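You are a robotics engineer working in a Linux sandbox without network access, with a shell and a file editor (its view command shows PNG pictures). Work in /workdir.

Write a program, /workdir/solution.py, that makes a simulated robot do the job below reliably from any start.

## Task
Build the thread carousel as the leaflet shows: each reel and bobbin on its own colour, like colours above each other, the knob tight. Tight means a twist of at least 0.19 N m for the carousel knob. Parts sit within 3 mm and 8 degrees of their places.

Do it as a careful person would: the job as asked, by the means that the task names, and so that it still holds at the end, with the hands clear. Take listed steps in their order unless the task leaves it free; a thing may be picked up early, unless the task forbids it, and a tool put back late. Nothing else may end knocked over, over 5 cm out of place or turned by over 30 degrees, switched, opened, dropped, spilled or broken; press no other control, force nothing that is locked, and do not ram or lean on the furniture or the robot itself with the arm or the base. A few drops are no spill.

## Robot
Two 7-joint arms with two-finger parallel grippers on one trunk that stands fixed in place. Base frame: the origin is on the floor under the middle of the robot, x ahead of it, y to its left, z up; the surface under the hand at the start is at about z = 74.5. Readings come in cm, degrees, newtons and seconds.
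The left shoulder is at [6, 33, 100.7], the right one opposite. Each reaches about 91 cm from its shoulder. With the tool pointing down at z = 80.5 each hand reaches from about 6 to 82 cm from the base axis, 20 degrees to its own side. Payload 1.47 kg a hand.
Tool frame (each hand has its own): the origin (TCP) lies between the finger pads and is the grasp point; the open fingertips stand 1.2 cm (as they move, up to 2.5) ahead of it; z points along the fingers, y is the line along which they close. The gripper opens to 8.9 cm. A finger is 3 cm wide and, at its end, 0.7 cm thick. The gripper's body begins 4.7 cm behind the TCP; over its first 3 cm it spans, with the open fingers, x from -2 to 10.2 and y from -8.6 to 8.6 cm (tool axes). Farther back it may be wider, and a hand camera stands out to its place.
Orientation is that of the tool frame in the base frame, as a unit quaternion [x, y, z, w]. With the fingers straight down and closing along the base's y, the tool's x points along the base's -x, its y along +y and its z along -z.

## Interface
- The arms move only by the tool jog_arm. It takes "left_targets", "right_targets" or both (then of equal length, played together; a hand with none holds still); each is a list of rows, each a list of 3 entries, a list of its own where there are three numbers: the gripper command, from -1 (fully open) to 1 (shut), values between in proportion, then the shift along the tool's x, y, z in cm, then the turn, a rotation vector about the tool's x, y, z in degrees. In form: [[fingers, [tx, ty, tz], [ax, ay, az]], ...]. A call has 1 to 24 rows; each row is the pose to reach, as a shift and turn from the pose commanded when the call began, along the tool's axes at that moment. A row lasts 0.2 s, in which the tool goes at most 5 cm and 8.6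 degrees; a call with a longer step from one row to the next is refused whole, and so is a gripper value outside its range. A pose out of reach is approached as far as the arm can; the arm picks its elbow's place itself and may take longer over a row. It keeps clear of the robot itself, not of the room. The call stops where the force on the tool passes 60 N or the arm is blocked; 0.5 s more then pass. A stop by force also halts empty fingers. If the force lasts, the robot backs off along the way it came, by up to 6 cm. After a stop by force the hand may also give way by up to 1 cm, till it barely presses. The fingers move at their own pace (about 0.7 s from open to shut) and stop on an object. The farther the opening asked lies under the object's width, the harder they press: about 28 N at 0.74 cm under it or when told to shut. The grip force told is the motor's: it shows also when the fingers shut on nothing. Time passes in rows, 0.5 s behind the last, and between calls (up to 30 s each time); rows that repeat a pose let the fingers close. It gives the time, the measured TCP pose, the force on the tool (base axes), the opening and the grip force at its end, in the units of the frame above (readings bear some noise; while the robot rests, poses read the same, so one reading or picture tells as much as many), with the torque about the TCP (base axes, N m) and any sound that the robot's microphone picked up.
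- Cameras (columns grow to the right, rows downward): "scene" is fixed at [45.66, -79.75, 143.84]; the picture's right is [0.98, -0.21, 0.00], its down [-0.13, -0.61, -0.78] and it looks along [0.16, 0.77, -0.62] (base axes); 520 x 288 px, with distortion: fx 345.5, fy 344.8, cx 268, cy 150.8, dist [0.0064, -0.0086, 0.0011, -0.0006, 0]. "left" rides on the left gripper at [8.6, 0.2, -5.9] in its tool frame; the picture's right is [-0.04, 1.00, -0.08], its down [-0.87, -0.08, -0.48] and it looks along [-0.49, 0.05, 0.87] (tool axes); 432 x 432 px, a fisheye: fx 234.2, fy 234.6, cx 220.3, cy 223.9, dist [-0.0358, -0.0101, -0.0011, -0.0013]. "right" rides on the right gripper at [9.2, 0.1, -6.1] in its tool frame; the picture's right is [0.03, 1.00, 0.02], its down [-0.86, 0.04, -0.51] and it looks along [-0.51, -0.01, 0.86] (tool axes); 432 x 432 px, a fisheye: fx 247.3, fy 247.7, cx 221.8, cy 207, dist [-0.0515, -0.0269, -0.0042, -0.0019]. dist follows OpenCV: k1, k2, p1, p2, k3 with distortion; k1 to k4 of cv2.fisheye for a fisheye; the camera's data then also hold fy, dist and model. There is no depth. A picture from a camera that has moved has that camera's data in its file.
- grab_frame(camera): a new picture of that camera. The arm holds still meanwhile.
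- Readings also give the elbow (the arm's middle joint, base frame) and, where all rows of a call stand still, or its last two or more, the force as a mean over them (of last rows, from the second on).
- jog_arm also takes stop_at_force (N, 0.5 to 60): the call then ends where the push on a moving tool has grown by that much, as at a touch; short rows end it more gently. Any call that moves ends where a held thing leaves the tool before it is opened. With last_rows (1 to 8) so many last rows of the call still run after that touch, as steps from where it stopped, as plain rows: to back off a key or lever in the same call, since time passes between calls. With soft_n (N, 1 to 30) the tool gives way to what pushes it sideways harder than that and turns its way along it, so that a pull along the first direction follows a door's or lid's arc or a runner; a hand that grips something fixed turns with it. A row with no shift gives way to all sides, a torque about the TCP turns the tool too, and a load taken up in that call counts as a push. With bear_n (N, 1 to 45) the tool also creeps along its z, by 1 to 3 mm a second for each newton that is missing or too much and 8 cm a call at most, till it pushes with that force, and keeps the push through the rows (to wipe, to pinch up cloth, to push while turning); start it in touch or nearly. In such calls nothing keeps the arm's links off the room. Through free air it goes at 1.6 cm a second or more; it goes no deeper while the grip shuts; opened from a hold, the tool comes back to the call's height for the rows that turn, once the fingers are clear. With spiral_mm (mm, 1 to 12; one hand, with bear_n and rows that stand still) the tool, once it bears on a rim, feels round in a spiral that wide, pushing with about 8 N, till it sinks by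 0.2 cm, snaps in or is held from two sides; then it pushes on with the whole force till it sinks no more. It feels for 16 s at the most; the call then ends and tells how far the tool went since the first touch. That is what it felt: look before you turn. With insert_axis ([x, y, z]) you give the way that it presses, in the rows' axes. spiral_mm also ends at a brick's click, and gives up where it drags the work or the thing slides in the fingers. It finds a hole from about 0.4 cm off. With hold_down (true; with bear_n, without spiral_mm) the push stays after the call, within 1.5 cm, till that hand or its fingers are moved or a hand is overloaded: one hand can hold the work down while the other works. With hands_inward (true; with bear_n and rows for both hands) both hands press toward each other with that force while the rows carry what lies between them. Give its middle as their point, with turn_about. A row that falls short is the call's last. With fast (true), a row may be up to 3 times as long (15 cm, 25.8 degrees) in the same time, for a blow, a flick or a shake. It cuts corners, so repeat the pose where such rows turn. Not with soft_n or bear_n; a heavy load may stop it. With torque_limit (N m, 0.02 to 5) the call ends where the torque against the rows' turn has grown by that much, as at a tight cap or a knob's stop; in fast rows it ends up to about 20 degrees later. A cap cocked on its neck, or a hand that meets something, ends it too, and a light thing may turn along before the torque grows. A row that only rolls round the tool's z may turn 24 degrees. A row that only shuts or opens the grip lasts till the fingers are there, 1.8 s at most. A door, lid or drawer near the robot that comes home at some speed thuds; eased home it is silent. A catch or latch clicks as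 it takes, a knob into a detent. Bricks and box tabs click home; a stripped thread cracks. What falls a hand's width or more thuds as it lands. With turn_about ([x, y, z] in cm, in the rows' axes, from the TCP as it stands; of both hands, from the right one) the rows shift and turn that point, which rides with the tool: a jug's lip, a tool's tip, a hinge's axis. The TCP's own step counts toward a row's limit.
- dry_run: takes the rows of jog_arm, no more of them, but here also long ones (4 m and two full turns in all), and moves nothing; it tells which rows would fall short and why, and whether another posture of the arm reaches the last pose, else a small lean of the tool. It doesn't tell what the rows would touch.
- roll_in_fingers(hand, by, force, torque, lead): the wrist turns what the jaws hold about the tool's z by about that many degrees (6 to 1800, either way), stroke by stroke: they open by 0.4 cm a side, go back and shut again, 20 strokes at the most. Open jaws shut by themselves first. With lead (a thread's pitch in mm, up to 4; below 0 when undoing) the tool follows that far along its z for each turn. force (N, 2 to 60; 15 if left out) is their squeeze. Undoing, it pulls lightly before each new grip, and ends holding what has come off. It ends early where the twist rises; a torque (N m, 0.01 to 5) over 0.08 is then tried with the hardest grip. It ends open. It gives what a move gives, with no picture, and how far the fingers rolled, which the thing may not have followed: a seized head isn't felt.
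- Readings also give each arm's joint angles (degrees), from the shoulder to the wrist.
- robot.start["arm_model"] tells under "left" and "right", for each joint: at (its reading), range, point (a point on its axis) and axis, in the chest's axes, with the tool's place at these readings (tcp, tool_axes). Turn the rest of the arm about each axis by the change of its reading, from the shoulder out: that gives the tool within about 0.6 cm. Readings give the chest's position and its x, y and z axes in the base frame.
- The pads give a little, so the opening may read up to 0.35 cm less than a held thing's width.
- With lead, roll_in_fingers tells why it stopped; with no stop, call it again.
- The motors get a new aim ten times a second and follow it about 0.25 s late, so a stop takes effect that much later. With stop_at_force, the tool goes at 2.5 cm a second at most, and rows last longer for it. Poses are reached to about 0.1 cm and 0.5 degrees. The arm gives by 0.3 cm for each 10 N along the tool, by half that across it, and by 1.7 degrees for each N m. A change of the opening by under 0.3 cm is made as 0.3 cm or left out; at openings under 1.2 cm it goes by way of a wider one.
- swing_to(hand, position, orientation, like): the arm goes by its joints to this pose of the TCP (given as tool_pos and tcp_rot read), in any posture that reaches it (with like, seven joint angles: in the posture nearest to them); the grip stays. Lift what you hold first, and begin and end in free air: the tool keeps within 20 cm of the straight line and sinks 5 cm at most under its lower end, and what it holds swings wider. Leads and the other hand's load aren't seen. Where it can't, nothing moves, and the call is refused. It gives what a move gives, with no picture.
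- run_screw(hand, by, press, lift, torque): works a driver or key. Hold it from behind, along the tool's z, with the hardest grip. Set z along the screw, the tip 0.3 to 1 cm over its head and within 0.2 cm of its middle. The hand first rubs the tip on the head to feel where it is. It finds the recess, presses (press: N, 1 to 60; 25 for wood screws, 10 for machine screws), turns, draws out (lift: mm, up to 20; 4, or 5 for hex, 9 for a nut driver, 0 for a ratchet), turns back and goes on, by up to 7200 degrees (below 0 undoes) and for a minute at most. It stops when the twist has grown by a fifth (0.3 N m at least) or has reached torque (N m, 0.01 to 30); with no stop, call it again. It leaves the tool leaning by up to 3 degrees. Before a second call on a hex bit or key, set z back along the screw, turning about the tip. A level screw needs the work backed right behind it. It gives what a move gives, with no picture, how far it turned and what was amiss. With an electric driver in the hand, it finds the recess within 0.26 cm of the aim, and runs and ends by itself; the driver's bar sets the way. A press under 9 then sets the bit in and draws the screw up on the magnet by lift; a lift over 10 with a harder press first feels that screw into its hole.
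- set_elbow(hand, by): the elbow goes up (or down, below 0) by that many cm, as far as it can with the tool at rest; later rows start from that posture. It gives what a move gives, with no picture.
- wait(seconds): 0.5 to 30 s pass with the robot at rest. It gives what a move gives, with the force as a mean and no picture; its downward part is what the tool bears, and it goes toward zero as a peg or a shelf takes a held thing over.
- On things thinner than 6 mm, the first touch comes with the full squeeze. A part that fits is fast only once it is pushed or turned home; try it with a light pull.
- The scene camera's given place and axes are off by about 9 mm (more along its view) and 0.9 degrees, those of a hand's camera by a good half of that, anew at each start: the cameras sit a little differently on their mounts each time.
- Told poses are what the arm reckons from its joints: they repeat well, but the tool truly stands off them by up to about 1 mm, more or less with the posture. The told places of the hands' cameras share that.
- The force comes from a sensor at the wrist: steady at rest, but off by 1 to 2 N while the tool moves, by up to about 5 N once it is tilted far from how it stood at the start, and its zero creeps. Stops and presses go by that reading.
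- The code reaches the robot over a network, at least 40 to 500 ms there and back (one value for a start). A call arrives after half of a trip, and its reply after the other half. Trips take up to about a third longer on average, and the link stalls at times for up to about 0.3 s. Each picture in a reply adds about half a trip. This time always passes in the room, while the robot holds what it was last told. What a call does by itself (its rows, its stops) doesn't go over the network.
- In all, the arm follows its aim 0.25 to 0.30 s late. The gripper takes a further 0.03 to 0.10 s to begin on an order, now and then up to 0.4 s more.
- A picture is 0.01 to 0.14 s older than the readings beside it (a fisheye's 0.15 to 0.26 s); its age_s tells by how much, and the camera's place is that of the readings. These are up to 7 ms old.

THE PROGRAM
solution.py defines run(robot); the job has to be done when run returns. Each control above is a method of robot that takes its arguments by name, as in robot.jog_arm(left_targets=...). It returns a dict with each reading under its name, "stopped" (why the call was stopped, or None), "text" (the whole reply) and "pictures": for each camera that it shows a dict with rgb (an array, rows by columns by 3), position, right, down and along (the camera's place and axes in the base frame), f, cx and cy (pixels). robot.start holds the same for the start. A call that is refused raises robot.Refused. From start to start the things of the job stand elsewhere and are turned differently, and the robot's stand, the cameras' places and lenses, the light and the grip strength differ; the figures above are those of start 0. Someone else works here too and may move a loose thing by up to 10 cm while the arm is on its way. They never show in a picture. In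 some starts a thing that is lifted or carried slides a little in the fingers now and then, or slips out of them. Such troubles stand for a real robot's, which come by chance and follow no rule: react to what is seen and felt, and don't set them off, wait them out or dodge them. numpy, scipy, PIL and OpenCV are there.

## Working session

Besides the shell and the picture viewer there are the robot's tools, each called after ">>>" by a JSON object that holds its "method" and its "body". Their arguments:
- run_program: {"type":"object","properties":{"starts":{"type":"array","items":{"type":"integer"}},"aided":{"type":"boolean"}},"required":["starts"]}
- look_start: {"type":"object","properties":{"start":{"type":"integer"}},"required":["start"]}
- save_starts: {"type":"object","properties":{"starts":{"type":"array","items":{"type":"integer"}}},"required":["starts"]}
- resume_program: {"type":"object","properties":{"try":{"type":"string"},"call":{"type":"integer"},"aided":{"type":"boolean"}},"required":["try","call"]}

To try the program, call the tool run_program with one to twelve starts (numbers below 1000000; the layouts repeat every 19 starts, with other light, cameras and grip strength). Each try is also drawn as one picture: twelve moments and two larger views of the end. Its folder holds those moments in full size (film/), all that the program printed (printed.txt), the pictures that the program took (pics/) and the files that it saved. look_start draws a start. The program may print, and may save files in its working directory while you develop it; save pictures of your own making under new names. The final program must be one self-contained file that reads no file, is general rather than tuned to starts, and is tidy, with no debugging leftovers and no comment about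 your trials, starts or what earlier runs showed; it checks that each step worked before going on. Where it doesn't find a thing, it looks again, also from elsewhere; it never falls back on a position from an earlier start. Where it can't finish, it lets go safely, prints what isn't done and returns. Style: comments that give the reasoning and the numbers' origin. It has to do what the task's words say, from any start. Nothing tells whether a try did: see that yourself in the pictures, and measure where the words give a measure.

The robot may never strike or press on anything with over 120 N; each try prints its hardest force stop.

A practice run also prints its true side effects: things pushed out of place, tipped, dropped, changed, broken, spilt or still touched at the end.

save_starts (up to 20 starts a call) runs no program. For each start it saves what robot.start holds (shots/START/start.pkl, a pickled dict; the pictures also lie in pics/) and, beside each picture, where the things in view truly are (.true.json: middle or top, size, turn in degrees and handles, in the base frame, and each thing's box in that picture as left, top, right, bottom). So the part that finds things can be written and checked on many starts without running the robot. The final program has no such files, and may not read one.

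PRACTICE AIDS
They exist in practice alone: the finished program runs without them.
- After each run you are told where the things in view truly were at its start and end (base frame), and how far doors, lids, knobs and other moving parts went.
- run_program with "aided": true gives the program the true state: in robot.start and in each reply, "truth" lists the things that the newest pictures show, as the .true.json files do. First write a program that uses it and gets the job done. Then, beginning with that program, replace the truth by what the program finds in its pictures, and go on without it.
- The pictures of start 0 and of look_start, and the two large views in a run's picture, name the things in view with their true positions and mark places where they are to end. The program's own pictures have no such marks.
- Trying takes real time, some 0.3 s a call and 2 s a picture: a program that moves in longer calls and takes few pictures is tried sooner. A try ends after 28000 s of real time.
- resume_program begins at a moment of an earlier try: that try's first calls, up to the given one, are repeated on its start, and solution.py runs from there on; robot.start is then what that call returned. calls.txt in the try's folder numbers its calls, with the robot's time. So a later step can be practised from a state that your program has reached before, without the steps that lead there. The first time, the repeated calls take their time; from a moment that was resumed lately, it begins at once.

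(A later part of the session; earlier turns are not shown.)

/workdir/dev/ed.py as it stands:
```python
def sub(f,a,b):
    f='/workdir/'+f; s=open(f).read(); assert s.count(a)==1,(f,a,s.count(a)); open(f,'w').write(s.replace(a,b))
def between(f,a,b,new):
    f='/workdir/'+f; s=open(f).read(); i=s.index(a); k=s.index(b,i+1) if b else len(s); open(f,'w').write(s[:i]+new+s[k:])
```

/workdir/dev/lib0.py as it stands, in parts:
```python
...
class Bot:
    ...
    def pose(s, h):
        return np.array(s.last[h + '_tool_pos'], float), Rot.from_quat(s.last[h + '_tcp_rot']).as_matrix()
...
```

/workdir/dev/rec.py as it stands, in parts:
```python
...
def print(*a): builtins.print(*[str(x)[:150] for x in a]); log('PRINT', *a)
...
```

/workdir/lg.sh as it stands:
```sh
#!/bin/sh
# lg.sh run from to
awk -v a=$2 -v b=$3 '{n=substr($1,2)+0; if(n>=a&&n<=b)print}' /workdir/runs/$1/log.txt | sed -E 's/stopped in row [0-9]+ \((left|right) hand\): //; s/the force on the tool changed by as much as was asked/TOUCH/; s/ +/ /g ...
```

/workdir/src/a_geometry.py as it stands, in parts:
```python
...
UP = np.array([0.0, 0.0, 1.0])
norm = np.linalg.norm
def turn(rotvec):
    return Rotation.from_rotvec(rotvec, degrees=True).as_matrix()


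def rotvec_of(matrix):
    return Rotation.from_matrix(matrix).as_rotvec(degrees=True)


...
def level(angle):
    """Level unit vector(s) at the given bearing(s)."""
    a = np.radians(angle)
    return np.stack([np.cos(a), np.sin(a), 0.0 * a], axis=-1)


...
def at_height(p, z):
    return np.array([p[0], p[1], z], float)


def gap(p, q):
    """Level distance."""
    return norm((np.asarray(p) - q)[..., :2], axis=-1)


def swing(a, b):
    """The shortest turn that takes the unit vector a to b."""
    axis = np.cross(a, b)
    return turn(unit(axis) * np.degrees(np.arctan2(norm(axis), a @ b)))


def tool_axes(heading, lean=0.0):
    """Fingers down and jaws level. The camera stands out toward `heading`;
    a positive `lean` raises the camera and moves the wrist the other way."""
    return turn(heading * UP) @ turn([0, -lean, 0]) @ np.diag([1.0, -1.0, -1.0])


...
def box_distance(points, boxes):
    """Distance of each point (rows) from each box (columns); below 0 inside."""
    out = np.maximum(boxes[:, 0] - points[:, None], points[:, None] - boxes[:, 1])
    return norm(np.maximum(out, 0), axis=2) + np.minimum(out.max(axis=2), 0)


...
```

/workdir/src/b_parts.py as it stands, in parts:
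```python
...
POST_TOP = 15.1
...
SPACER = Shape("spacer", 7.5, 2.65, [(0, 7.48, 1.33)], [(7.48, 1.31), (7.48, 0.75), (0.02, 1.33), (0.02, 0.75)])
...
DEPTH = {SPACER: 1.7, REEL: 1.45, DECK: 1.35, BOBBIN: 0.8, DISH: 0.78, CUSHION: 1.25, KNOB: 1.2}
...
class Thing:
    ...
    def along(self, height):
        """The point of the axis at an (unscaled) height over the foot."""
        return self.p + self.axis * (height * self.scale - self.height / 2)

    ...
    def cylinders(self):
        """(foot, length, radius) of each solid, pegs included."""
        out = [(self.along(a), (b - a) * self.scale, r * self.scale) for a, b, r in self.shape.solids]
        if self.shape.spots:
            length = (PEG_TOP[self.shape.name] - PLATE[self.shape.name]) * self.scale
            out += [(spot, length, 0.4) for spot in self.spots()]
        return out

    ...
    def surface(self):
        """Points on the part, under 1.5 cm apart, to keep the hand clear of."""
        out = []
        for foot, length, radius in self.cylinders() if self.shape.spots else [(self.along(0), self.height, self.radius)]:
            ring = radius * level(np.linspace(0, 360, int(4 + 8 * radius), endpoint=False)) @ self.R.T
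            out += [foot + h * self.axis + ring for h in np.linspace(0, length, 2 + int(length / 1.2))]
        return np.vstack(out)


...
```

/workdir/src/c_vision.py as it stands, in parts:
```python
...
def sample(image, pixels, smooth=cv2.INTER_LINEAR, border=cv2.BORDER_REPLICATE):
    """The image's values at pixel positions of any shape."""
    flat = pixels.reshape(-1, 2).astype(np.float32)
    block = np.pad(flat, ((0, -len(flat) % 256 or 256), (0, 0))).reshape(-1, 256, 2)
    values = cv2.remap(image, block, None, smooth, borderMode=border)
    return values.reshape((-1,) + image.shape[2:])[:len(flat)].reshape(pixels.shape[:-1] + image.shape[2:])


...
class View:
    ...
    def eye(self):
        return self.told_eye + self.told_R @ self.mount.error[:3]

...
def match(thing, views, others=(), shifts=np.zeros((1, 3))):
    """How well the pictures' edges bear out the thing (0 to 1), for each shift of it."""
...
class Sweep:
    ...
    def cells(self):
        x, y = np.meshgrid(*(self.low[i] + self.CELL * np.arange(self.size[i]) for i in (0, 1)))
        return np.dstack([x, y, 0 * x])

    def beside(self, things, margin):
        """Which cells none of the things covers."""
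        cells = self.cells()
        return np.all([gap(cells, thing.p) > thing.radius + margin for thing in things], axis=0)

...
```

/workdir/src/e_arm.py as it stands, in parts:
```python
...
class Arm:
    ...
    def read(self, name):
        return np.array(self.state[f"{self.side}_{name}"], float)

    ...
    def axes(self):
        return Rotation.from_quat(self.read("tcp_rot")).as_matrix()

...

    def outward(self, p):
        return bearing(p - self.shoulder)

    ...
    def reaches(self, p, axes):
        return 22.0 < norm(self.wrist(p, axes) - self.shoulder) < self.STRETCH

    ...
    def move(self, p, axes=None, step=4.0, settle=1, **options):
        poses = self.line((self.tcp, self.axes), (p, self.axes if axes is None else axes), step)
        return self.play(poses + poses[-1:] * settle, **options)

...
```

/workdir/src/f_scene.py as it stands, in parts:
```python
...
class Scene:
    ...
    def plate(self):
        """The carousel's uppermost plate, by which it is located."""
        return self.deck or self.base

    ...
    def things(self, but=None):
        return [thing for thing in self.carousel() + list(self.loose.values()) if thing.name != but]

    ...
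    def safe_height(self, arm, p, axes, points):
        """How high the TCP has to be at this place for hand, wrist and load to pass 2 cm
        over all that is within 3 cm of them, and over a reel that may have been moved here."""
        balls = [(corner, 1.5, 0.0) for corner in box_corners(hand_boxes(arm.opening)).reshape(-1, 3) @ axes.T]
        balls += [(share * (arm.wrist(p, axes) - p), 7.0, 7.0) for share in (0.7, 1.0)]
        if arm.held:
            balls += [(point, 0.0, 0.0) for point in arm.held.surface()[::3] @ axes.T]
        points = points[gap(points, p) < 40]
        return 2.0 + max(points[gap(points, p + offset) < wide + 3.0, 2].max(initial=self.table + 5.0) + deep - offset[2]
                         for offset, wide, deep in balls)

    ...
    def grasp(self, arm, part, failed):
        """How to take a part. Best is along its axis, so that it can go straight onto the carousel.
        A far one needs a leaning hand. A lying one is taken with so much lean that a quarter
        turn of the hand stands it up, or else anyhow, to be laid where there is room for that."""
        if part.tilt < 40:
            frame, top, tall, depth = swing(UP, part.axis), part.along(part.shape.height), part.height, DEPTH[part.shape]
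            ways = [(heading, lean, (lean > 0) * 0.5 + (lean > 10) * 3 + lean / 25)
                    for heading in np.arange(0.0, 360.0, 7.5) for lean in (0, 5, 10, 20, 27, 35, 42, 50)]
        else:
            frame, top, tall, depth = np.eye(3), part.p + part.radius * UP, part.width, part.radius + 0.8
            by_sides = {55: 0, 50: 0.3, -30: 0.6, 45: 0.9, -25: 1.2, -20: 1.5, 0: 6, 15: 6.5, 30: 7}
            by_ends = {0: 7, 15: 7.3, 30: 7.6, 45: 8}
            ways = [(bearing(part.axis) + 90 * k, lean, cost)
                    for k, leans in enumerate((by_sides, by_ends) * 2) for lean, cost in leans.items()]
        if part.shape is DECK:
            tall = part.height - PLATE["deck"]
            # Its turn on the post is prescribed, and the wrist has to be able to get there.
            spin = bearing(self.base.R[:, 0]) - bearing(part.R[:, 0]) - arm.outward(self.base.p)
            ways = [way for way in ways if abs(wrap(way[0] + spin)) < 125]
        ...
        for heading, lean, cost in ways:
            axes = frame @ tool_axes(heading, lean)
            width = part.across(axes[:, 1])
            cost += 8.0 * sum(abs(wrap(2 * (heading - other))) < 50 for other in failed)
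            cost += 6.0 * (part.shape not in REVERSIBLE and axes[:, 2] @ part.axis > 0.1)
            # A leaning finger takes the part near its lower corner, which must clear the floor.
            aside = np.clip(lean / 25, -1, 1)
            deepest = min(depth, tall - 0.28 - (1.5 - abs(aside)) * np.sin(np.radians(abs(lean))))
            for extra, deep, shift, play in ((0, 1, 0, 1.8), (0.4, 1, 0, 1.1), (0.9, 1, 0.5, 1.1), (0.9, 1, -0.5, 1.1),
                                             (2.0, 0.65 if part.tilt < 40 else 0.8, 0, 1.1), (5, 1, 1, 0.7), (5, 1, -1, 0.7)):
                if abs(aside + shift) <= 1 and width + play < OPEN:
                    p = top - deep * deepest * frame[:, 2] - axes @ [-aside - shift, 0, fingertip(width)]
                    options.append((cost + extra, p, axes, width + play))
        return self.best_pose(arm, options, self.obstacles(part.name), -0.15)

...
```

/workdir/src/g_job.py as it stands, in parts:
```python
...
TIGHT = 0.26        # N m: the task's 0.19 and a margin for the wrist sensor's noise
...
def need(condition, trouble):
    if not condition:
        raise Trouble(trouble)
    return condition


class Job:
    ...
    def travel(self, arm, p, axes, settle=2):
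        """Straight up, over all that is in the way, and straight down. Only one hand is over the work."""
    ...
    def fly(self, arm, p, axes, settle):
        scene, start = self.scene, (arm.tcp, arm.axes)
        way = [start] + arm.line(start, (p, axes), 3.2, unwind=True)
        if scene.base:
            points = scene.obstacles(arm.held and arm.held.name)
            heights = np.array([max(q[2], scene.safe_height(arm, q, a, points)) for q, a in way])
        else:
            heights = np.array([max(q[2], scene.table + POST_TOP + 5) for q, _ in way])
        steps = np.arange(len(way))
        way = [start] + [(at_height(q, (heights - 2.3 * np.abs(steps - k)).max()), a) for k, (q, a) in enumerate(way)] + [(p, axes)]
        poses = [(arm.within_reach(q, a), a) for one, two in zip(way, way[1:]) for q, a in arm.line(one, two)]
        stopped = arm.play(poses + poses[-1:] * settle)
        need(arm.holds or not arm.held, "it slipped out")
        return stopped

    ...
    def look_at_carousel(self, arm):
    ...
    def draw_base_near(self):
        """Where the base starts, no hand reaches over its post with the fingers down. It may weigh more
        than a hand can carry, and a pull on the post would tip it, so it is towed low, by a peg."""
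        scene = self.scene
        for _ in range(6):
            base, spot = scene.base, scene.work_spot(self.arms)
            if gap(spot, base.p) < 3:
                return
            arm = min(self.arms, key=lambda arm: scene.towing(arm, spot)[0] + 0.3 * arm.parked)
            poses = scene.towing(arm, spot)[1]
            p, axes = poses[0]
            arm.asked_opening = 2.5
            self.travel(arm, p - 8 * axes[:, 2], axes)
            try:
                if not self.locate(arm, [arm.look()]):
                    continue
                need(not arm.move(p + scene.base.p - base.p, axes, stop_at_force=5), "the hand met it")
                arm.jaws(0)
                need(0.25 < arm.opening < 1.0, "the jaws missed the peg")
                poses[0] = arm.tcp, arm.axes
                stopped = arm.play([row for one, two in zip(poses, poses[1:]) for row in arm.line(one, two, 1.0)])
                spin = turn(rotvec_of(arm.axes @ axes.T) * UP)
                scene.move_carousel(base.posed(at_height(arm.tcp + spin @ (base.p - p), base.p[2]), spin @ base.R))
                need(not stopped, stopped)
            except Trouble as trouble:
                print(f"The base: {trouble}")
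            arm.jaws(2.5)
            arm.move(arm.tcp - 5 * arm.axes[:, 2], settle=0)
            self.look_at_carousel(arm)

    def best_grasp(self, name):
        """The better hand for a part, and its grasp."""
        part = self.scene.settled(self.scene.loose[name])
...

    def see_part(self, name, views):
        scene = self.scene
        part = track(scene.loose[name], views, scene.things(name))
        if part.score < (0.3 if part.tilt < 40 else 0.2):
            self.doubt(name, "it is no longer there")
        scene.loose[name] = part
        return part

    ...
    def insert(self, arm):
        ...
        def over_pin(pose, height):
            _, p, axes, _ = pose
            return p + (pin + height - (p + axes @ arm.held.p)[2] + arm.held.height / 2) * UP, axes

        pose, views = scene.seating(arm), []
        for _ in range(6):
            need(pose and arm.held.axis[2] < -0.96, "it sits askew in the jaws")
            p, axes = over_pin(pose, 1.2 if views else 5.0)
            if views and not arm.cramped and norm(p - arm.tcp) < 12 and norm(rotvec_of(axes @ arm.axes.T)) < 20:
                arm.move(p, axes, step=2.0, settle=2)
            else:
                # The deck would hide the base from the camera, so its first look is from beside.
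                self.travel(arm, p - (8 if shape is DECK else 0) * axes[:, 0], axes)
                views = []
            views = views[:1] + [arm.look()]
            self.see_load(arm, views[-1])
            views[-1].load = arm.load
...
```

```bash
cd /workdir && for k in 55 56 57 58 59 60 61 62 63 64 65 66; do echo "$k: $(grep -E 'run.draw_base_near' runs/028_start$k/log.txt | tail -1 | sed -E 's/ +/ /g; s/ J[-0-9,]+//' | cut -c1-110) | $(grep -A2 -E 'look_from<look_at_carousel' runs/028_start$k/log.txt | grep -m1 track | sed -E 's/ +/ /g' | cut -c1-80)"; done
```

```text
55: [71 167s] r run.draw_base_near [41.18 0.67 80.17] h56 l45 w0.68 F [16.8 -7. -1.1] Tz -0.33  | [77 178s] track base 1 sc 0.32 moved [0.65 0.3 0. ] -0.2 at [47.61 -0.29 83.08] 
56: [72 179s] r run.draw_base_near [39.97 -2.11 78.45] h68 l45 w0.64 F [ 2.5 -1.1 -0.1] Tz -0.08  | [78 190s] track base 1 sc 0.97 moved [-0.12 -0.33 0. ] -4.6 at [45.46 -2.43 81.2
57: [68 166s] l run.draw_base_near [39.1 -1.46 79.13] h-79 l45 w0.67 F [ 2.2 0.5 -2.3] Tz 0.1  | [74 178s] track base 1 sc 0.94 moved [-0.15 -0.64 0. ] -2.9 at [44.69 -3.15 82.0
58: [68 154s] r run.draw_base_near [41.77 -1.21 79.31] h70 l45 w0.68 F [ 7.7 -0.7 -0.2] Tz -0.23  | [74 167s] track base 1 sc 0.97 moved [0.33 0.68 0. ] -2.4 at [48.03 -0.39 82.32]
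59: [71 157s] r run.draw_base_near [38.15 -2.23 78.91] h56 l45 w0.68 F [ 2.7 0.6 -1.3] Tz -0.18  | [77 172s] track base 1 sc 0.99 moved [0.16 0.51 0. ] 2.0 at [44.14 -2.99 81.99] 
60: [71 163s] r run.draw_base_near [40.96 0.18 78.45] h56 l45 w0.63 F [ 1.7 -1.5 -0.2] Tz -0.2  | [77 174s] track base 1 sc 0.96 moved [ 0.26 0.3 -0. ] -2.2 at [46.76 -0.68 81.17
61: [68 154s] l run.draw_base_near [41.6 0.76 79.79] h-75 l45 w0.68 F [ 2.3 0.8 -1.1] Tz -0.13  | [72 160s] track base 1 sc 0.98 moved [ 0.06 -0.36 0. ] -2.4 at [47.61 -0.31 83. 
62: [69 160s] l run.draw_base_near [42.42 -0.11 79.97] h-62 l45 w0.64 F [6.3 4.4 0.4] Tz 0.24  | [75 171s] track base 1 sc 0.23 moved [0.63 0.49 0. ] 0.0 at [48.64 1.03 82.75] t
63: [72 178s] r run.draw_base_near [40.63 -1.14 79.18] h54 l45 w0.64 F [ 7.3 -8.9 0. ] Tz -0.17  | [76 184s] track base 1 sc 0.30 moved [ 0.4 -0.31 0. ] -0.9 at [46.67 -2.9 82.12]
64: [70 150s] l run.draw_base_near [37.76 -3.8 78.46] h-76 l45 w0.65 F [ 2.3 1.2 -2.5] Tz -0.01  | [76 160s] track base 1 sc 0.98 moved [0.03 0.14 0. ] 2.4 at [43.42 -4.41 81.23] 
65: [69 151s] r run.draw_base_near [36.55 3.12 79.18] h92 l45 w0.67 F [ 4.5 0.8 -3.1] Tz -0.14  | [73 157s] track base 1 sc 0.98 moved [0.05 0.16 0. ] -3.1 at [42.02 5.64 82.17] 
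66: [71 150s] l run.draw_base_near [35.57 -4.21 78.84] h-92 l45 w0.64 F [1.4 0.7 0.1] Tz 0.16  | [75 156s] track base 1 sc 0.95 moved [-0.12 -0.36 0. ] -4.3 at [40.77 -6.85 81.6
```

```bash
cd /workdir && grep -H "left the tool" runs/01[2-5]_start*/log.txt runs/02[38]_start*/log.txt | grep -v -E "PRINT|draw_base" | sed -E 's/ +/ /g; s/ J[-0-9,]+//; s/runs.//; s/.log.txt//; s/: the held.*//; s/F \[.*Tz [-0-9.]+//' | cut -c1-150; echo; grep -H "set_down.lower" runs/02[38]_start*/log.txt | grep -E " l(2[5-9]|[3-5][0-9]) " | sed -E 's/ +/ /g; s/ J[-0-9,]+//; s/runs.//; s/.log.txt//; s/F \[.*Tz [-0-9.]+//' | cut -c1-130; ./lg.sh 028_start65 196 199 | grep found;  ./lg.sh 028_start55 240 249 | grep found
```

```text
012_start4:[257 565s] l insert.travel [54.24 16.26 86.01] h7 l0 w0.88  el 120 j7 -7 stopped in row 8 (left hand)
012_start6:[214 536s] r insert.travel [54.07 12.46 84.5 ] h84 l0 w0.81  el 116 j7 -53 stopped in row 4 (right hand)
012_start6:[384 881s] l set_down.lower [51.01 42.37 79.64] h-67 l1 w0.84  el 106 j7 -29 stopped in row 2 (left hand)
013_start13:[195 483s] l insert.travel [50.1 33.35 86.67] h26 l0 w1.8  stopped in row 6 (left hand)
013_start6:[371 949s] r set_down.travel [ 47.86 -34.57 85.18] h-60 l0 w1.59  stopped in row 8 (right hand)
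014_start24:[267 575s] l insert.travel [52.66 13.21 87.93] h59 l0 w0.71  stopped in row 10 (left hand)
015_start29:[539 1336s] l travel._dropping [49.11 24.82 84.48] h0 l0 w0.84  stopped in row 6 (left hand)
015_start30:[417 928s] l travel._dropping [73.54 24.76 85.28] h-141 l0 w0.72  stopped in row 4 (left hand)
015_start31:[181 451s] l travel._dropping [71.84 13.47 88.06] h-23 l4 w1.87  stopped in row 5 (left hand)
023_start49:[231 527s] l insert.travel [46.91 13.04 89.66] h-43 l0 w0.87  stopped in row 24 (left hand)
023_start55:[209 494s] l insert.travel [72.86 25.32 87.71] h-131 l0 w1.84  stopped in row 5 (left hand)
023_start55:[292 704s] l insert.travel [50.02 15.69 88.44] h-55 l0 w1.84  stopped in row 5 (left hand)
023_start55:[450 1110s] l insert.travel [50.87 17.54 87.74] h12 l0 w1.84  stopped in row 11 (left hand)
028_start55:[197 444s] l insert.travel [50.87 29.81 87.83] h-12 l0 w1.84  stopped in row 7 (left hand)
028_start55:[239 532s] l set_down.lower [51.66 43.7 81.09] h60 l33 w1.84  stopped in row 2 (left hand)
028_start55:[381 841s] l insert.travel [51.43 9.1 91.94] h68 l0 w0.89  heard: thud | stopped in row 12 (left hand)
028_start58:[212 468s] r insert.travel [ 63.71 -23.82 85.13] h-39 l0 w1.98  stopped in row 4 (right hand)
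028_start58:[270 594s] l insert.travel [53.44 13.71 86.66] h13 l0 w0.84  stopped in row 8 (left hand)
028_start65:[189 402s] l set_down.lower [40.09 46.63 80.28] h33 l33 w1.79  stopped in row 2 (left hand)

023_start49:[332 742s] l set_down.lower [54.78 46.18 78.37] h-45 l27 w5.2  stopped in row 10 (left hand): the force on the tool ch
023_start50:[182 440s] l set_down.lower [51.88 33.15 80.68] h-23 l28 w3.03  stopped in row 9 (left hand): the force on the tool ch
023_start50:[206 495s] l set_down.lower [51.56 32.99 80.76] h0 l33 w3.07  stopped in row 9 (left hand): the force on the tool chan
023_start51:[185 453s] l set_down.lower [52.82 40.4 77.96] h17 l35 w3.0  stopped in row 9 (left hand): the force on the tool chang
023_start54:[188 387s] l set_down.lower [52.04 45.01 77.74] h1 l33 w2.89  stopped in row 9 (left hand): the force on the tool chan
023_start55:[105 223s] l set_down.lower [51.68 35.58 83.97] h-37 l35 w2.76  stopped in row 9 (left hand): the force on the tool ch
023_start55:[331 801s] l set_down.lower [51.91 34.13 81.02] h-15 l27 w3.04  stopped in row 9 (left hand): the force on the tool ch
023_start55:[442 1094s] l set_down.lower [52.4 42.05 79.13] h-18 l35 w3.04  stopped in row 8 (left hand): the force on the tool ch
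023_start55:[466 1143s] l set_down.lower [51.12 22.09 79.43] h-82 l30 w3.04  stopped in row 8 (left hand): the force on the tool c
028_start55:[87 207s] l set_down.lower [50.5 42.43 83.97] h7 l35 w2.68  stopped in row 8 (left hand): the force on the tool change
028_start55:[213 477s] l set_down.lower [51.42 26.09 81.16] h-8 l25 w2.92  stopped in row 8 (left hand): the force on the tool cha
028_start55:[239 532s] l set_down.lower [51.66 43.7 81.09] h60 l33 w1.84  stopped in row 2 (left hand): the held thing left the to
028_start55:[255 565s] l set_down.lower [51.84 43.63 79.15] h55 l34 w3.04  stopped in row 9 (left hand): the force on the tool cha
028_start59:[191 416s] l set_down.lower [51.25 40.72 77.29] h98 l48 w3.08  stopped in row 9 (left hand): the force on the tool cha
028_start61:[203 426s] l set_down.lower [52.32 42.82 79.05] h10 l33 w3.08  stopped in row 9 (left hand): the force on the tool cha
028_start65:[189 402s] l set_down.lower [40.09 46.63 80.28] h33 l33 w1.79  stopped in row 2 (left hand): the held thing left the t
028_start65:[205 431s] l set_down.lower [41.05 30.92 77.09] h58 l59 w3.05  stopped in row 10 (left hand): the force on the tool ch
028_start66:[195 396s] l set_down.lower [53.57 35.42 77.89] h-2 l36 w2.96  stopped in row 9 (left hand): the force on the tool cha
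[197] found black reel 0.59 [42.29 48. 75.97] at [42.29 48. 75.97] tilt 90.8
[247] found black reel 0.57 [51.75 46.36 76.89] at [51.75 46.36 76.89] tilt 89.9
```

```bash
cd /workdir && python - <<'E'
exec(open('dev/ed.py').read())
sub('src/g_job.py','''            self.travel(arm, p - 8 * axes[:, 2], axes)
            try:
''','''            try:
                self.travel(arm, p - 8 * axes[:, 2], axes)
''')
sub('src/g_job.py','''            arm.move(arm.tcp - 5 * arm.axes[:, 2], settle=0)
            self.look_at_carousel(arm)
''','''            arm.move(arm.tcp - 5 * arm.axes[:, 2], settle=0)
            self.look_at_carousel(arm)
        over_post = scene.base.along(POST_TOP + SPACER.height + 5)
        need(any(arm.reaches(over_post, tool_axes(0)) for arm in self.arms), "the base could not be drawn within reach")
''')
E
cat src/c_vision.py; awk 'length>120{print FILENAME":"FNR": "$0}' src/*.py
```

```text
# ---------------------------------------------------------------------------
# Pictures
# ---------------------------------------------------------------------------

FIELD_OF_VIEW = np.radians(57)      # the fisheyes' image circle ends at 60 degrees
FLAT_SPAN, FLAT_SIZE = 1.25, 560    # the view from straight above: tan(51 degrees), pixels


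def sample(image, pixels, smooth=cv2.INTER_LINEAR, border=cv2.BORDER_REPLICATE):
    """The image's values at pixel positions of any shape."""
    flat = pixels.reshape(-1, 2).astype(np.float32)
    block = np.pad(flat, ((0, -len(flat) % 256 or 256), (0, 0))).reshape(-1, 256, 2)
    values = cv2.remap(image, block, None, smooth, borderMode=border)
    return values.reshape((-1,) + image.shape[2:])[:len(flat)].reshape(pixels.shape[:-1] + image.shape[2:])


def camera_pose(picture):
    u, _, vt = np.linalg.svd(np.array([picture["right"], picture["down"], picture["along"]], float).T)
    return np.array(picture["position"], float), u @ vt


class Mount:
    """Where a camera is told to sit in its tool frame, and by how much that is off."""

    def __init__(self, picture, tcp, axes):
        eye, R = camera_pose(picture)
        self.eye, self.R = axes.T @ (eye - tcp), axes.T @ R
        self.white = np.full(3, 128.0)      # how the grey table looks to this camera
        self.correct(np.zeros(6))

    def correct(self, error):
        self.error, self.twist = np.array(error), turn(error[3:])


class View:
    """One picture of a hand camera."""

    def __init__(self, picture, mount, opening):
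        self.mount, self.opening = mount, opening
        self.load = None        # what the hand held, which hides a part of the picture
        self.told_eye, self.told_R = camera_pose(picture)
        self.axes = self.told_R @ mount.R.T
        self.tcp = self.told_eye - self.axes @ mount.eye
        self.focal = np.array([picture["f"], picture.get("fy", picture["f"])])
        self.centre = np.array([picture["cx"], picture["cy"]])
        self.dist = np.array(picture["dist"], float)
        self.rgb = cv2.GaussianBlur(np.asarray(picture["rgb"], np.float32), (0, 0), 0.7)
        gx, gy = (cv2.Sobel(self.rgb, cv2.CV_32F, i, 1 - i, scale=0.125) for i in (1, 0))
        tensor = np.dstack([(gx * gx).sum(2), (gx * gy).sum(2), (gy * gy).sum(2)])
        energy = tensor[..., 0] + tensor[..., 2]
        # Most of a picture is plain table, so the median gradient is the grain.
        self.grain = float(np.sqrt(np.median(energy[60:-60, 60:-60]))) + 0.3
        # Scaled by the surrounding contrast, a faint edge counts nearly as much as a strong one.
        self.edges = tensor / (1.6 * cv2.GaussianBlur(energy, (0, 0), 1.8) + 6 * self.grain ** 2)[..., None]

    @property
    def eye(self):
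        return self.told_eye + self.told_R @ self.mount.error[:3]

    @property
    def R(self):
        return self.told_R @ self.mount.twist

    def project(self, points):
        q = (points - self.eye) @ self.R
        r = np.hypot(q[..., 0], q[..., 1]) + 1e-9
        angle = np.minimum(np.arctan2(r, q[..., 2]), 1.2)
        bent = angle * np.polyval(np.r_[self.dist[3::-1], 1.0], angle * angle)
        return q[..., :2] * (bent / r)[..., None] * self.focal + self.centre

    def sees(self, points, margin=0.05):
        """Which points lie in the picture and are not behind the hand."""
        pixels = self.project(points)
        seen = unit(points - self.eye) @ self.R[:, 2] > np.cos(FIELD_OF_VIEW)
        seen &= ((pixels > 3) & (pixels < np.array(self.rgb.shape[1::-1]) - 4)).all(axis=-1)
        start = (self.eye - self.tcp) @ self.axes
        inverse = 1.0 / ((points - self.eye) @ self.axes + 1e-9)
        for low, high in hand_boxes(self.opening)[:8]:
            a, b = (low - margin - start) * inverse, (high + margin - start) * inverse
            enter, leave = np.minimum(a, b).max(axis=-1), np.maximum(a, b).min(axis=-1)
            seen &= ~((enter < leave) & (enter < 1) & (leave > 0))
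        return seen

    def normals(self, points, tangents):
        pixels = self.project(points)
        return pixels, unit(self.project(points + 0.01 * tangents) - pixels)[..., ::-1] * [1, -1]

    def support(self, pixels, normals):
        """About 1 where an edge runs square to the normal, 0 on plain ground, below 0 across it."""
        xx, xy, yy = np.moveaxis(sample(self.edges, pixels), -1, 0)
        nx, ny = normals[..., 0], normals[..., 1]
        return np.clip((xx - yy) * (nx * nx - ny * ny) + 4 * xy * nx * ny, -0.3, 1.0)

    def edge_offsets(self, pixels, normals, reach):
        """How far along each normal the nearest clear edge lies (pixels), and its weight."""
        steps = np.arange(-reach - 1, reach + 1.01, 0.25)
        profile = sample(self.rgb, pixels[:, None] + steps[:, None] * normals[:, None], cv2.INTER_CUBIC)
        slope, steps = norm(profile[:, 6:] - profile[:, :-6], axis=2) / 1.5, steps[4:-4]
        before, here, after = slope[:, :-2], slope[:, 1:-1], slope[:, 2:]
        merit = here * ((here >= before) & (here > after)) * np.exp(-(steps / reach) ** 2)
        best = np.arange(len(pixels)), merit.argmax(axis=1)
        shift = 0.5 * (before - after)[best] / np.minimum((before - 2 * here + after)[best], -1e-6)
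        offsets = steps[best[1]] + 0.25 * np.clip(shift, -1, 1)
        weight = np.clip(2 * self.support(pixels + offsets[:, None] * normals, normals), 0, 1)
        return offsets, weight * (merit[best] > 0)

    def from_above(self):
        """The edges as a camera looking straight down from the same place would show them,
        so that every level circle is a circle: cos and sin of twice their direction, and a mask."""
        t = np.linspace(-FLAT_SPAN, FLAT_SPAN, FLAT_SIZE)
        rays = np.dstack(np.meshgrid(t, t) + (-np.ones((FLAT_SIZE, FLAT_SIZE)),))
        pixels = self.project(self.eye + rays)
        mask = self.sees(self.eye + 30 * rays[2::4, 2::4], 0.5).astype(np.float32)
        mask = cv2.resize(mask, (FLAT_SIZE, FLAT_SIZE))
        xx, xy, yy = np.moveaxis(sample(self.edges, pixels), -1, 0)
        (ub, ua), (vb, va) = np.gradient(pixels[..., 0]), np.gradient(pixels[..., 1])
        aa = xx * ua * ua + 2 * xy * ua * va + yy * va * va
        bb = xx * ub * ub + 2 * xy * ub * vb + yy * vb * vb
        ab = xx * ua * ub + xy * (ua * vb + ub * va) + yy * va * vb
        strength = mask * np.minimum(xx + yy, 1.0) / (aa + bb + 1e-9)
        return np.dstack([(aa - bb) * strength, 2 * ab * strength, mask]).astype(np.float32)


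def visible_outline(thing, view, others):
    points, tangents = thing.outline(view.eye)
    keep = view.sees(points)
    sight = unit(thing.p - view.eye)
    for other in [*others, view.load] if view.load else others:
        reach = sum(np.hypot(t.radius, t.height / 2) for t in (thing, other))
        if norm(np.cross(other.p - view.eye, sight)) < reach:
            keep &= ~other.hides(view.eye, points, 0.08)
    return points[keep], tangents[keep], len(points)


def match(thing, views, others=(), shifts=np.zeros((1, 3))):
    """How well the pictures' edges bear out the thing (0 to 1), for each shift of it."""
    total, count, whole = np.zeros(len(shifts)), 0, 1
    for view in views:
        points, tangents, whole = visible_outline(thing, view, others)
        if len(points):
            normals = view.normals(points, tangents)[1]
            total += view.support(view.project(points + shifts[:, None]), normals).sum(axis=1)
            count += len(points)
    # A thing that is all but hidden earns no trust from the few points that show.
    return total / max(count, (0.3 if len(views) < 3 else 1.2) * whole)


def grid(*ranges):
    return np.stack(np.meshgrid(*ranges, indexing="ij"), axis=-1).reshape(-1, len(ranges)).astype(float)


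def span(half, step):
    return np.arange(-round(half / step), round(half / step) + 1) * step


def best_shift(thing, views, others, shifts):
    scores = match(thing, views, others, shifts)
    out = thing.posed(thing.p + shifts[scores.argmax()])
    out.score = scores.max()
    return out


def fit(thing, views, others=(), slack=(0.5, 0.5, 0.5, 0.01, 0.01, 0.01), frame=np.eye(3),
        reaches=(3, 2, 1.5, 1.5), prior=None):
    """Pull the thing's outline onto the pictures' edges. `slack` tells how far it is expected
    to be from `prior` (or from where it starts): cm along, then degrees about, the frame's axes."""
    prior = prior or thing
    stiffness = np.diag(1.0 / np.square(slack))
    for reach in reaches:
        away = np.r_[(thing.p - prior.p) @ frame, rotvec_of(thing.R @ prior.R.T) @ frame]
        lhs, rhs = stiffness.copy(), -stiffness @ away
        for view in views:
            points, tangents, _ = visible_outline(thing, view, others)
            if len(points) < 4:
                continue
            pixels, normals = view.normals(points, tangents)
            offsets, weight = view.edge_offsets(pixels, normals, reach)
            slope = np.stack([((view.project(points + 0.01 * e) - pixels) * normals).sum(axis=1) / 0.01
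                              for e in np.eye(3)], axis=1)
            rows = np.hstack([slope @ frame, np.radians(np.cross(points - thing.p, slope)) @ frame])
            # Edges are good to 0.2 pixels, but neighbours err alike: count each as 0.6.
            weight = weight / (1 + (offsets / (0.4 * reach)) ** 2) / 0.6 ** 2
            lhs += rows.T @ (rows * weight[:, None])
            rhs += rows.T @ (offsets * weight)
        step = np.linalg.solve(lhs, rhs)
        thing = thing.posed(thing.p + frame @ step[:3], turn(frame @ step[3:]) @ thing.R)
    thing.score = match(thing, views, others)[0]
    return thing


class Sweep:
    """Lays several pictures over each other on level planes. Only edges that truly lie
    at a plane's height fall together there."""

    CELL = 0.1

    def __init__(self, views, low, high):
        self.views = views
        self.flats = [view.from_above() for view in views]
        self.low = np.array(low[:2], float)
        self.size = tuple(int(n) for n in (np.array(high[:2]) - self.low) / self.CELL)

    def cells(self):
        x, y = np.meshgrid(*(self.low[i] + self.CELL * np.arange(self.size[i]) for i in (0, 1)))
        return np.dstack([x, y, 0 * x])

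    def beside(self, things, margin):
        """Which cells none of the things covers."""
        cells = self.cells()
        return np.all([gap(cells, thing.p) > thing.radius + margin for thing in things], axis=0)

    def plane(self, z):
        total = np.zeros(self.size[::-1] + (3,), np.float32)
        for view, flat in zip(self.views, self.flats):
            zoom = (FLAT_SIZE - 1) / (2 * FLAT_SPAN) / max(view.eye[2] - z, 1.0)
            corner = (self.low - view.eye[:2]) * zoom + (FLAT_SIZE - 1) / 2
            total += cv2.warpAffine(flat, np.c_[np.eye(2) * zoom * self.CELL, corner], self.size,
                                    flags=cv2.INTER_LINEAR | cv2.WARP_INVERSE_MAP)
        return total[..., :2] / np.maximum(total[..., 2:], min(2, len(self.views)))

    def respond(self, plane, points, normals):
        """For each cell, how well the plane shows an outline (points, normals' bearings) round it."""
        half = int(np.abs(points).max() / self.CELL) + 3
        kernel = np.zeros((2 * half + 1, 2 * half + 1, 2), np.float32)
        cells = np.round(points[:, :2] / self.CELL).astype(int) + half
        np.add.at(kernel, (cells[:, 1], cells[:, 0]), level(2 * normals)[:, :2] / len(points))
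        return sum(cv2.filter2D(plane[..., i], -1, kernel[..., i], borderType=cv2.BORDER_CONSTANT) for i in (0, 1))

    def circles(self, plane, radius):
        angles = np.arange(0.0, 360.0, 2.0)
        return self.respond(plane, radius * level(angles), angles)

    def peaks(self, response, least, apart, most):
        """The strongest local maxima, as (value, xy)."""
        window = np.ones((2 * int(apart / self.CELL) + 1,) * 2, np.uint8)
        rows, cols = np.nonzero((response >= cv2.dilate(response, window)) & (response > least))
        order = np.argsort(-response[rows, cols])[:most]
        return [(response[r, c], self.low + self.CELL * np.array([c, r])) for r, c in zip(rows[order], cols[order])]

    def value(self, response, xy):
        return sample(response, (xy - self.low) / self.CELL)


def find_plate(shape, scale, sweep, heights, tolerance):
    """The base or the deck, known by its ring of seven spots, whose size may be off by `tolerance`.
    Each pair of round spots, taken as neighbours or next but one, proposes a ring."""
    ring, radius = (scale * r for r in shape.spots)
    best, found = 0.2, None
    for z in heights:
        plane = sweep.plane(z)
        response = np.max([sweep.circles(plane, radius * (1 + k)) for k in span(tolerance, 0.04)], axis=0)
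        spots = [xy for _, xy in sweep.peaks(response, 0.2, radius, 25)]
        response = cv2.dilate(response, np.ones((3, 3), np.uint8))
        for a, b, steps in ((a, b, steps) for a in spots for b in spots for steps in (1, 2)):
            half = np.pi * steps / 7
            size = norm(b - a) / 2 / np.sin(half)
            if abs(size / ring - 1) < tolerance:
                centre = (a + b) / 2 + (b - a)[::-1] * [-1, 1] / 2 / np.tan(half)
                yaw = bearing(a - centre)
                score = sweep.value(response, centre + size * level(yaw + SPOT_ANGLES)[:, :2]).mean()
                if score > best:
                    best, found = score, (at_height(centre, z), yaw, size)
    if found is None:
        return None
    centre, yaw, size = found
    if len(sweep.views) == 1:       # one picture tells the distance by the size alone
        centre = sweep.views[0].eye + (centre - sweep.views[0].eye) * ring / size
    plate = Thing(shape, scale, centre, turn(yaw * UP))
    plate = plate.posed(2 * centre - plate.along(PLATE[shape.name]))
    return fit(plate, sweep.views, slack=(1, 1, 2, 5, 5, 5), reaches=(4, 3, 3, 2, 1.5, 1.5))


def spot_pixels(plate, view):
    """Where the middle of each spot shows in the picture, and how much of its rim vouches for that."""
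    angles = np.arange(0.0, 360.0, 8.0)
    found = []
    for spot in plate.spots():
        points = spot + plate.shape.spots[1] * plate.scale * level(angles) @ plate.R.T
        pixels, normals = view.normals(points, level(angles + 90) @ plate.R.T)
        offsets, weight = view.edge_offsets(pixels, normals, 2)
        weight = weight * (view.sees(points) & ~plate.hides(view.eye, points + 0.3 * UP, 0.15))
        # The rim may also swell, so that blur doesn't shift the middle of a half-hidden spot.
        rows, shift = np.c_[normals, np.ones(len(angles))], np.zeros(3)
        for _ in range(4):
            w = weight / (1 + ((offsets - rows @ shift) / 0.3) ** 2)
            shift = np.linalg.solve(rows.T @ (rows * w[:, None]) + 0.1 * np.eye(3), rows.T @ (w * offsets))
        found.append(np.r_[view.project(spot) + shift[:2], w.mean()])
    return np.array(found)


def calibrate(views, plates):
    """Find the camera's error on its mount from several views of the base, each with the base as
    that view alone shows it. Gives the base, with the kit's scale, and each view's misfit in cm."""
    mount, yaw = views[0].mount, bearing(plates[-1].R[:, 0])
    seen = [np.roll(spot_pixels(plate, view), round(wrap(bearing(plate.R[:, 0]) - yaw) * 7 / 360), axis=0)
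            for view, plate in zip(views, plates)]

    def misfit(x):
        # The mount is off by about 0.5 cm and 0.5 degrees, each told pose by a few tenths of a mm.
        mount.correct(x[:6])
        spots = x[6:9] + BASE.spots[0] * x[10] * level(x[9] + SPOT_ANGLES)
        pixels = [(view.project(spots + wobble) - s[:, :2]) * s[:, 2:] / 0.08
                  for view, s, wobble in zip(views, seen, x[11:].reshape(-1, 3))]
        return np.r_[x[:6] / 0.7, np.ravel(pixels), x[11:] / 0.03]

    start = np.r_[mount.error, plates[-1].along(PLATE["base"]), yaw, 1.0, np.zeros(3 * len(views))]
    x = least_squares(misfit, start, loss="soft_l1", f_scale=2.0, x_scale="jac", max_nfev=80).x
    mount.correct(x[:6])
    mount.white = np.median([view.rgb[60:300:4, 60:-60:4] for view in views], axis=(0, 1, 2))
    base = Thing(BASE, x[10], x[6:9], turn(x[9] * UP))
    return base.posed(2 * x[6:9] - base.along(PLATE["base"])), norm(x[11:].reshape(-1, 3), axis=1)

src/b_parts.py:36: KNOB = Shape("knob", 1.8, 2.79, [(0.58, 1.48, 1.36), (0, 0.58, 0.75)], [(1.48, 1.37), (1.62, 0.42), (0.58, 1.36), (0, 0.75)])
src/b_parts.py:150:         for foot, length, radius in self.cylinders() if self.shape.spots else [(self.along(0), self.height, self.radius)]:
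src/d_finding.py:103:             places.append((floor, sweep.beside(upon, 0.3) & ~sweep.beside([plate], 0.0) & (gap(sweep.cells(), plate.p) > 2), 0.55))
src/d_finding.py:190:         across = sample(plane, (cells[..., :2] - sweep.low) / sweep.CELL, border=cv2.BORDER_CONSTANT) @ level(2 * yaw)[:2]
src/e_arm.py:129:             if "out of reach" in self.state["text"] and norm(p - self.tcp) + norm(rotvec_of(axes @ self.axes.T)) / 5 > 0.4:
src/f_scene.py:94:         room = np.min([box_distance((points - p) @ axes, boxes).min(axis=0, initial=9), over_floor, before_leaflet + 0.6], axis=0)
src/f_scene.py:107:         return 2.0 + max(points[gap(points, p + offset) < wide + 3.0, 2].max(initial=self.table + 5.0) + deep - offset[2]
src/f_scene.py:115:         rated = [(cost + 0.001 * abs(arm.roll(p, axes)) + 0.002 * abs(wrap(split_axes(axes)[0] - heading)), p, axes, opening)
src/f_scene.py:132:             frame, top, tall, depth = swing(UP, part.axis), part.along(part.shape.height), part.height, DEPTH[part.shape]
src/f_scene.py:156:                                              (2.0, 0.65 if part.tilt < 40 else 0.8, 0, 1.1), (5, 1, 1, 0.7), (5, 1, -1, 0.7)):
src/f_scene.py:193:         cost += 0.8 * np.maximum(0, 5 - room) + np.maximum(0, 2 - along.min(axis=0)) + 0.05 * gap(self.cells, self.base.p)
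src/f_scene.py:246:                     options += [(cost + slant / 8 + 3 * drop, at_height(spot, height + drop) - spun @ arm.held.p, spun, opening)
src/g_job.py:57:         way = [start] + [(at_height(q, (heights - 2.3 * np.abs(steps - k)).max()), a) for k, (q, a) in enumerate(way)] + [(p, axes)]
src/g_job.py:111:                     place = base.p + level(heading) * height * np.tan(np.radians(24 - lean)) + aside * level(heading + 90)
src/g_job.py:136:             if sum(gap(view.eye, thing.p) < 18 for view in views) > 1 and match(thing, views, scene.things(name))[0] < 0.25:
src/g_job.py:262:         grasps = [(arm, self.scene.grasp(arm, part, self.failed[name])) for arm in self.arms if gap(part.p, arm.shoulder) < 90]
src/g_job.py:263:         return min([(arm, (grasp[0] + 2.5 * arm.parked + 0.01 * gap(part.p, arm.shoulder), *grasp[1:])) for arm, grasp in grasps if grasp],
src/g_job.py:366:             if pose and len(views) > 1 and norm(over_pin(pose, 1.2)[0] - arm.tcp) < 0.7 and norm(rotvec_of(pose[2] @ arm.axes.T)) < 8:
src/g_job.py:420:             arm.play([(arm.tcp, turn(-angle * UP) @ arm.axes) for angle in range(0, 72, 3)], bear_n=12, torque_limit=TIGHT)
src/g_job.py:516:     print(f"Not fitted: {', '.join(missing)}." if missing else "The carousel is built." if job.tight else "The knob is not tight.")
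```

```bash
cd /workdir && cp -r src /tmp/src_028 && python - <<'E'
exec(open('dev/ed.py').read())
sub('src/b_parts.py','(0, 0.58, 0.75)], [(1.48','(0, 0.58, 0.75)],\n             [(1.48')
sub('src/b_parts.py','''        out = []
        for foot, length, radius in self.cylinders() if self.shape.spots else [(self.along(0), self.height, self.radius)]:
''','''        out, hull = [], [(self.along(0), self.height, self.radius)]
        for foot, length, radius in self.cylinders() if self.shape.spots else hull:
''')
sub('src/d_finding.py','''            places.append((floor, sweep.beside(upon, 0.3) & ~sweep.beside([plate], 0.0) & (gap(sweep.cells(), plate.p) > 2), 0.55))
''','''            free = sweep.beside(upon, 0.3) & ~sweep.beside([plate], 0.0) & (gap(sweep.cells(), plate.p) > 2)
            places.append((floor, free, 0.55))
''')
sub('src/d_finding.py','''        across = sample(plane, (cells[..., :2] - sweep.low) / sweep.CELL, border=cv2.BORDER_CONSTANT) @ level(2 * yaw)[:2]
''','''        edges = sample(plane, (cells[..., :2] - sweep.low) / sweep.CELL, border=cv2.BORDER_CONSTANT)
        across = edges @ level(2 * yaw)[:2]
''')
sub('src/e_arm.py','''            if "out of reach" in self.state["text"] and norm(p - self.tcp) + norm(rotvec_of(axes @ self.axes.T)) / 5 > 0.4:
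''','''            short = norm(p - self.tcp) + norm(rotvec_of(axes @ self.axes.T)) / 5
            if "out of reach" in self.state["text"] and short > 0.4:
''')
sub('src/e_arm.py','''    def outward(self, p):''','''    def is_near(self, p, axes, distance, angle):
        return norm(p - self.tcp) < distance and norm(rotvec_of(axes @ self.axes.T)) < angle

    def outward(self, p):''')
sub('src/f_scene.py','''        room = np.min([box_distance((points - p) @ axes, boxes).min(axis=0, initial=9), over_floor, before_leaflet + 0.6], axis=0)
''','''        off_things = box_distance((points - p) @ axes, boxes).min(axis=0, initial=9)
        room = np.min([off_things, over_floor, before_leaflet + 0.6], axis=0)
''')
sub('src/f_scene.py','''        points = points[gap(points, p) < 40]
        return 2.0 + max(points[gap(points, p + offset) < wide + 3.0, 2].max(initial=self.table + 5.0) + deep - offset[2]
''','''        points, reel_top = points[gap(points, p) < 40], self.table + 5.0
        return 2.0 + max(points[gap(points, p + offset) < wide + 3.0, 2].max(initial=reel_top) + deep - offset[2]
''')
sub('src/f_scene.py','''- heading)), p, axes, opening)
                 for cost, p, axes, opening in options
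''','''- heading)),
                  p, axes, opening) for cost, p, axes, opening in options
''')
sub('src/f_scene.py','''            frame, top, tall, depth = swing(UP, part.axis), part.along(part.shape.height), part.height, DEPTH[part.shape]
''','''            frame, top = swing(UP, part.axis), part.along(part.shape.height)
            tall, depth, shallow = part.height, DEPTH[part.shape], 0.65
''')
sub('src/f_scene.py','''            frame, top, tall, depth = np.eye(3), part.p + part.radius * UP, part.width, part.radius + 0.8
''','''            frame, top = np.eye(3), part.p + part.radius * UP
            tall, depth, shallow = part.width, part.radius + 0.8, 0.8
''')
sub('src/f_scene.py','''            for extra, deep, shift, play in ((0, 1''','''            # In a tight place the jaws may open less, stand off the middle or go less deep, each at a cost.
            for extra, deep, shift, play in ((0, 1''')
sub('src/f_scene.py','(2.0, 0.65 if part.tilt < 40 else 0.8, 0, 1.1)','(2.0, shallow, 0, 1.1)')
sub('src/f_scene.py','''        cost += 0.8 * np.maximum(0, 5 - room) + np.maximum(0, 2 - along.min(axis=0)) + 0.05 * gap(self.cells, self.base.p)
        cost[(along.min(axis=0) < np.minimum(along[0] - 0.2, 0.8))] = np.inf
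''','''        narrowest = along.min(axis=0)
        cost += 0.8 * np.maximum(0, 5 - room) + np.maximum(0, 2 - narrowest) + 0.05 * gap(self.cells, self.base.p)
        cost[narrowest < np.minimum(along[0] - 0.2, 0.8)] = np.inf
''')
sub('src/f_scene.py','''                    options += [(cost + slant / 8 + 3 * drop, at_height(spot, height + drop) - spun @ arm.held.p, spun, opening)
                                for cost, spot in spots]
''','''                    options += [(cost + slant / 8 + 3 * drop, at_height(spot, height + drop) - spun @ arm.held.p,
                                 spun, opening) for cost, spot in spots]
''')
sub('src/g_job.py','''        steps = np.arange(len(way))
        way = [start] + [(at_height(q, (heights - 2.3 * np.abs(steps - k)).max()), a) for k, (q, a) in enumerate(way)] + [(p, axes)]
''','''        # Climbing 2.3 cm in a step of 3.2 keeps each step within one row.
        steps = np.arange(len(way))
        heights = [(heights - 2.3 * np.abs(steps - k)).max() for k in steps]
        way = [start] + [(at_height(q, z), a) for z, (q, a) in zip(heights, way)] + [(p, axes)]
''')
sub('src/g_job.py','''                    place = base.p + level(heading) * height * np.tan(np.radians(24 - lean)) + aside * level(heading + 90)
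''','''                    ahead = height * np.tan(np.radians(24 - lean))
                    place = base.p + ahead * level(heading) + aside * level(heading + 90)
''')
sub('src/g_job.py','''            if sum(gap(view.eye, thing.p) < 18 for view in views) > 1 and match(thing, views, scene.things(name))[0] < 0.25:
''','''            in_sight = sum(gap(view.eye, thing.p) < 18 for view in views) > 1
            if in_sight and match(thing, views, scene.things(name))[0] < 0.25:
''')
between('src/g_job.py','        grasps = [(arm, self.scene.grasp','    def see_part','''        choices = []
        for arm in self.arms:
            distance = gap(part.p, arm.shoulder)
            grasp = distance < 90 and self.scene.grasp(arm, part, self.failed[name])
            if grasp:
                choices.append((arm, (grasp[0] + 2.5 * arm.parked + 0.01 * distance, *grasp[1:])))
        return min(choices, key=lambda choice: choice[1][0], default=None)

''')
sub('src/g_job.py','norm(over_pin(pose, 1.2)[0] - arm.tcp) < 0.7 and norm(rotvec_of(pose[2] @ arm.axes.T)) < 8:','arm.is_near(*over_pin(pose, 1.2), 0.7, 8):')
sub('src/g_job.py','norm(p - arm.tcp) < 12 and norm(rotvec_of(axes @ arm.axes.T)) < 20:','arm.is_near(p, axes, 12, 20):')
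sub('src/g_job.py','''            arm.play([(arm.tcp, turn(-angle * UP) @ arm.axes) for angle in range(0, 72, 3)], bear_n=12, torque_limit=TIGHT)
''','''            stroke = [(arm.tcp, turn(-angle * UP) @ arm.axes) for angle in range(0, 72, 3)]
            arm.play(stroke, bear_n=12, torque_limit=TIGHT)
''')
sub('src/g_job.py','''    print(f"Not fitted: {', '.join(missing)}." if missing else "The carousel is built." if job.tight else "The knob is not tight.")
''','''    if missing:
        print(f"Not fitted: {', '.join(missing)}.")
    else:
        print("The carousel is built." if job.tight else "The knob is not tight.")
''')
E
awk 'length>120{print FILENAME":"FNR}' src/*.py; ./mk.sh; wc -l src/*.py | tail -1; df -h /workdir | tail -1
```

```text
 1761 total
/dev/vda        252G  3.7G   78G   5% /
```

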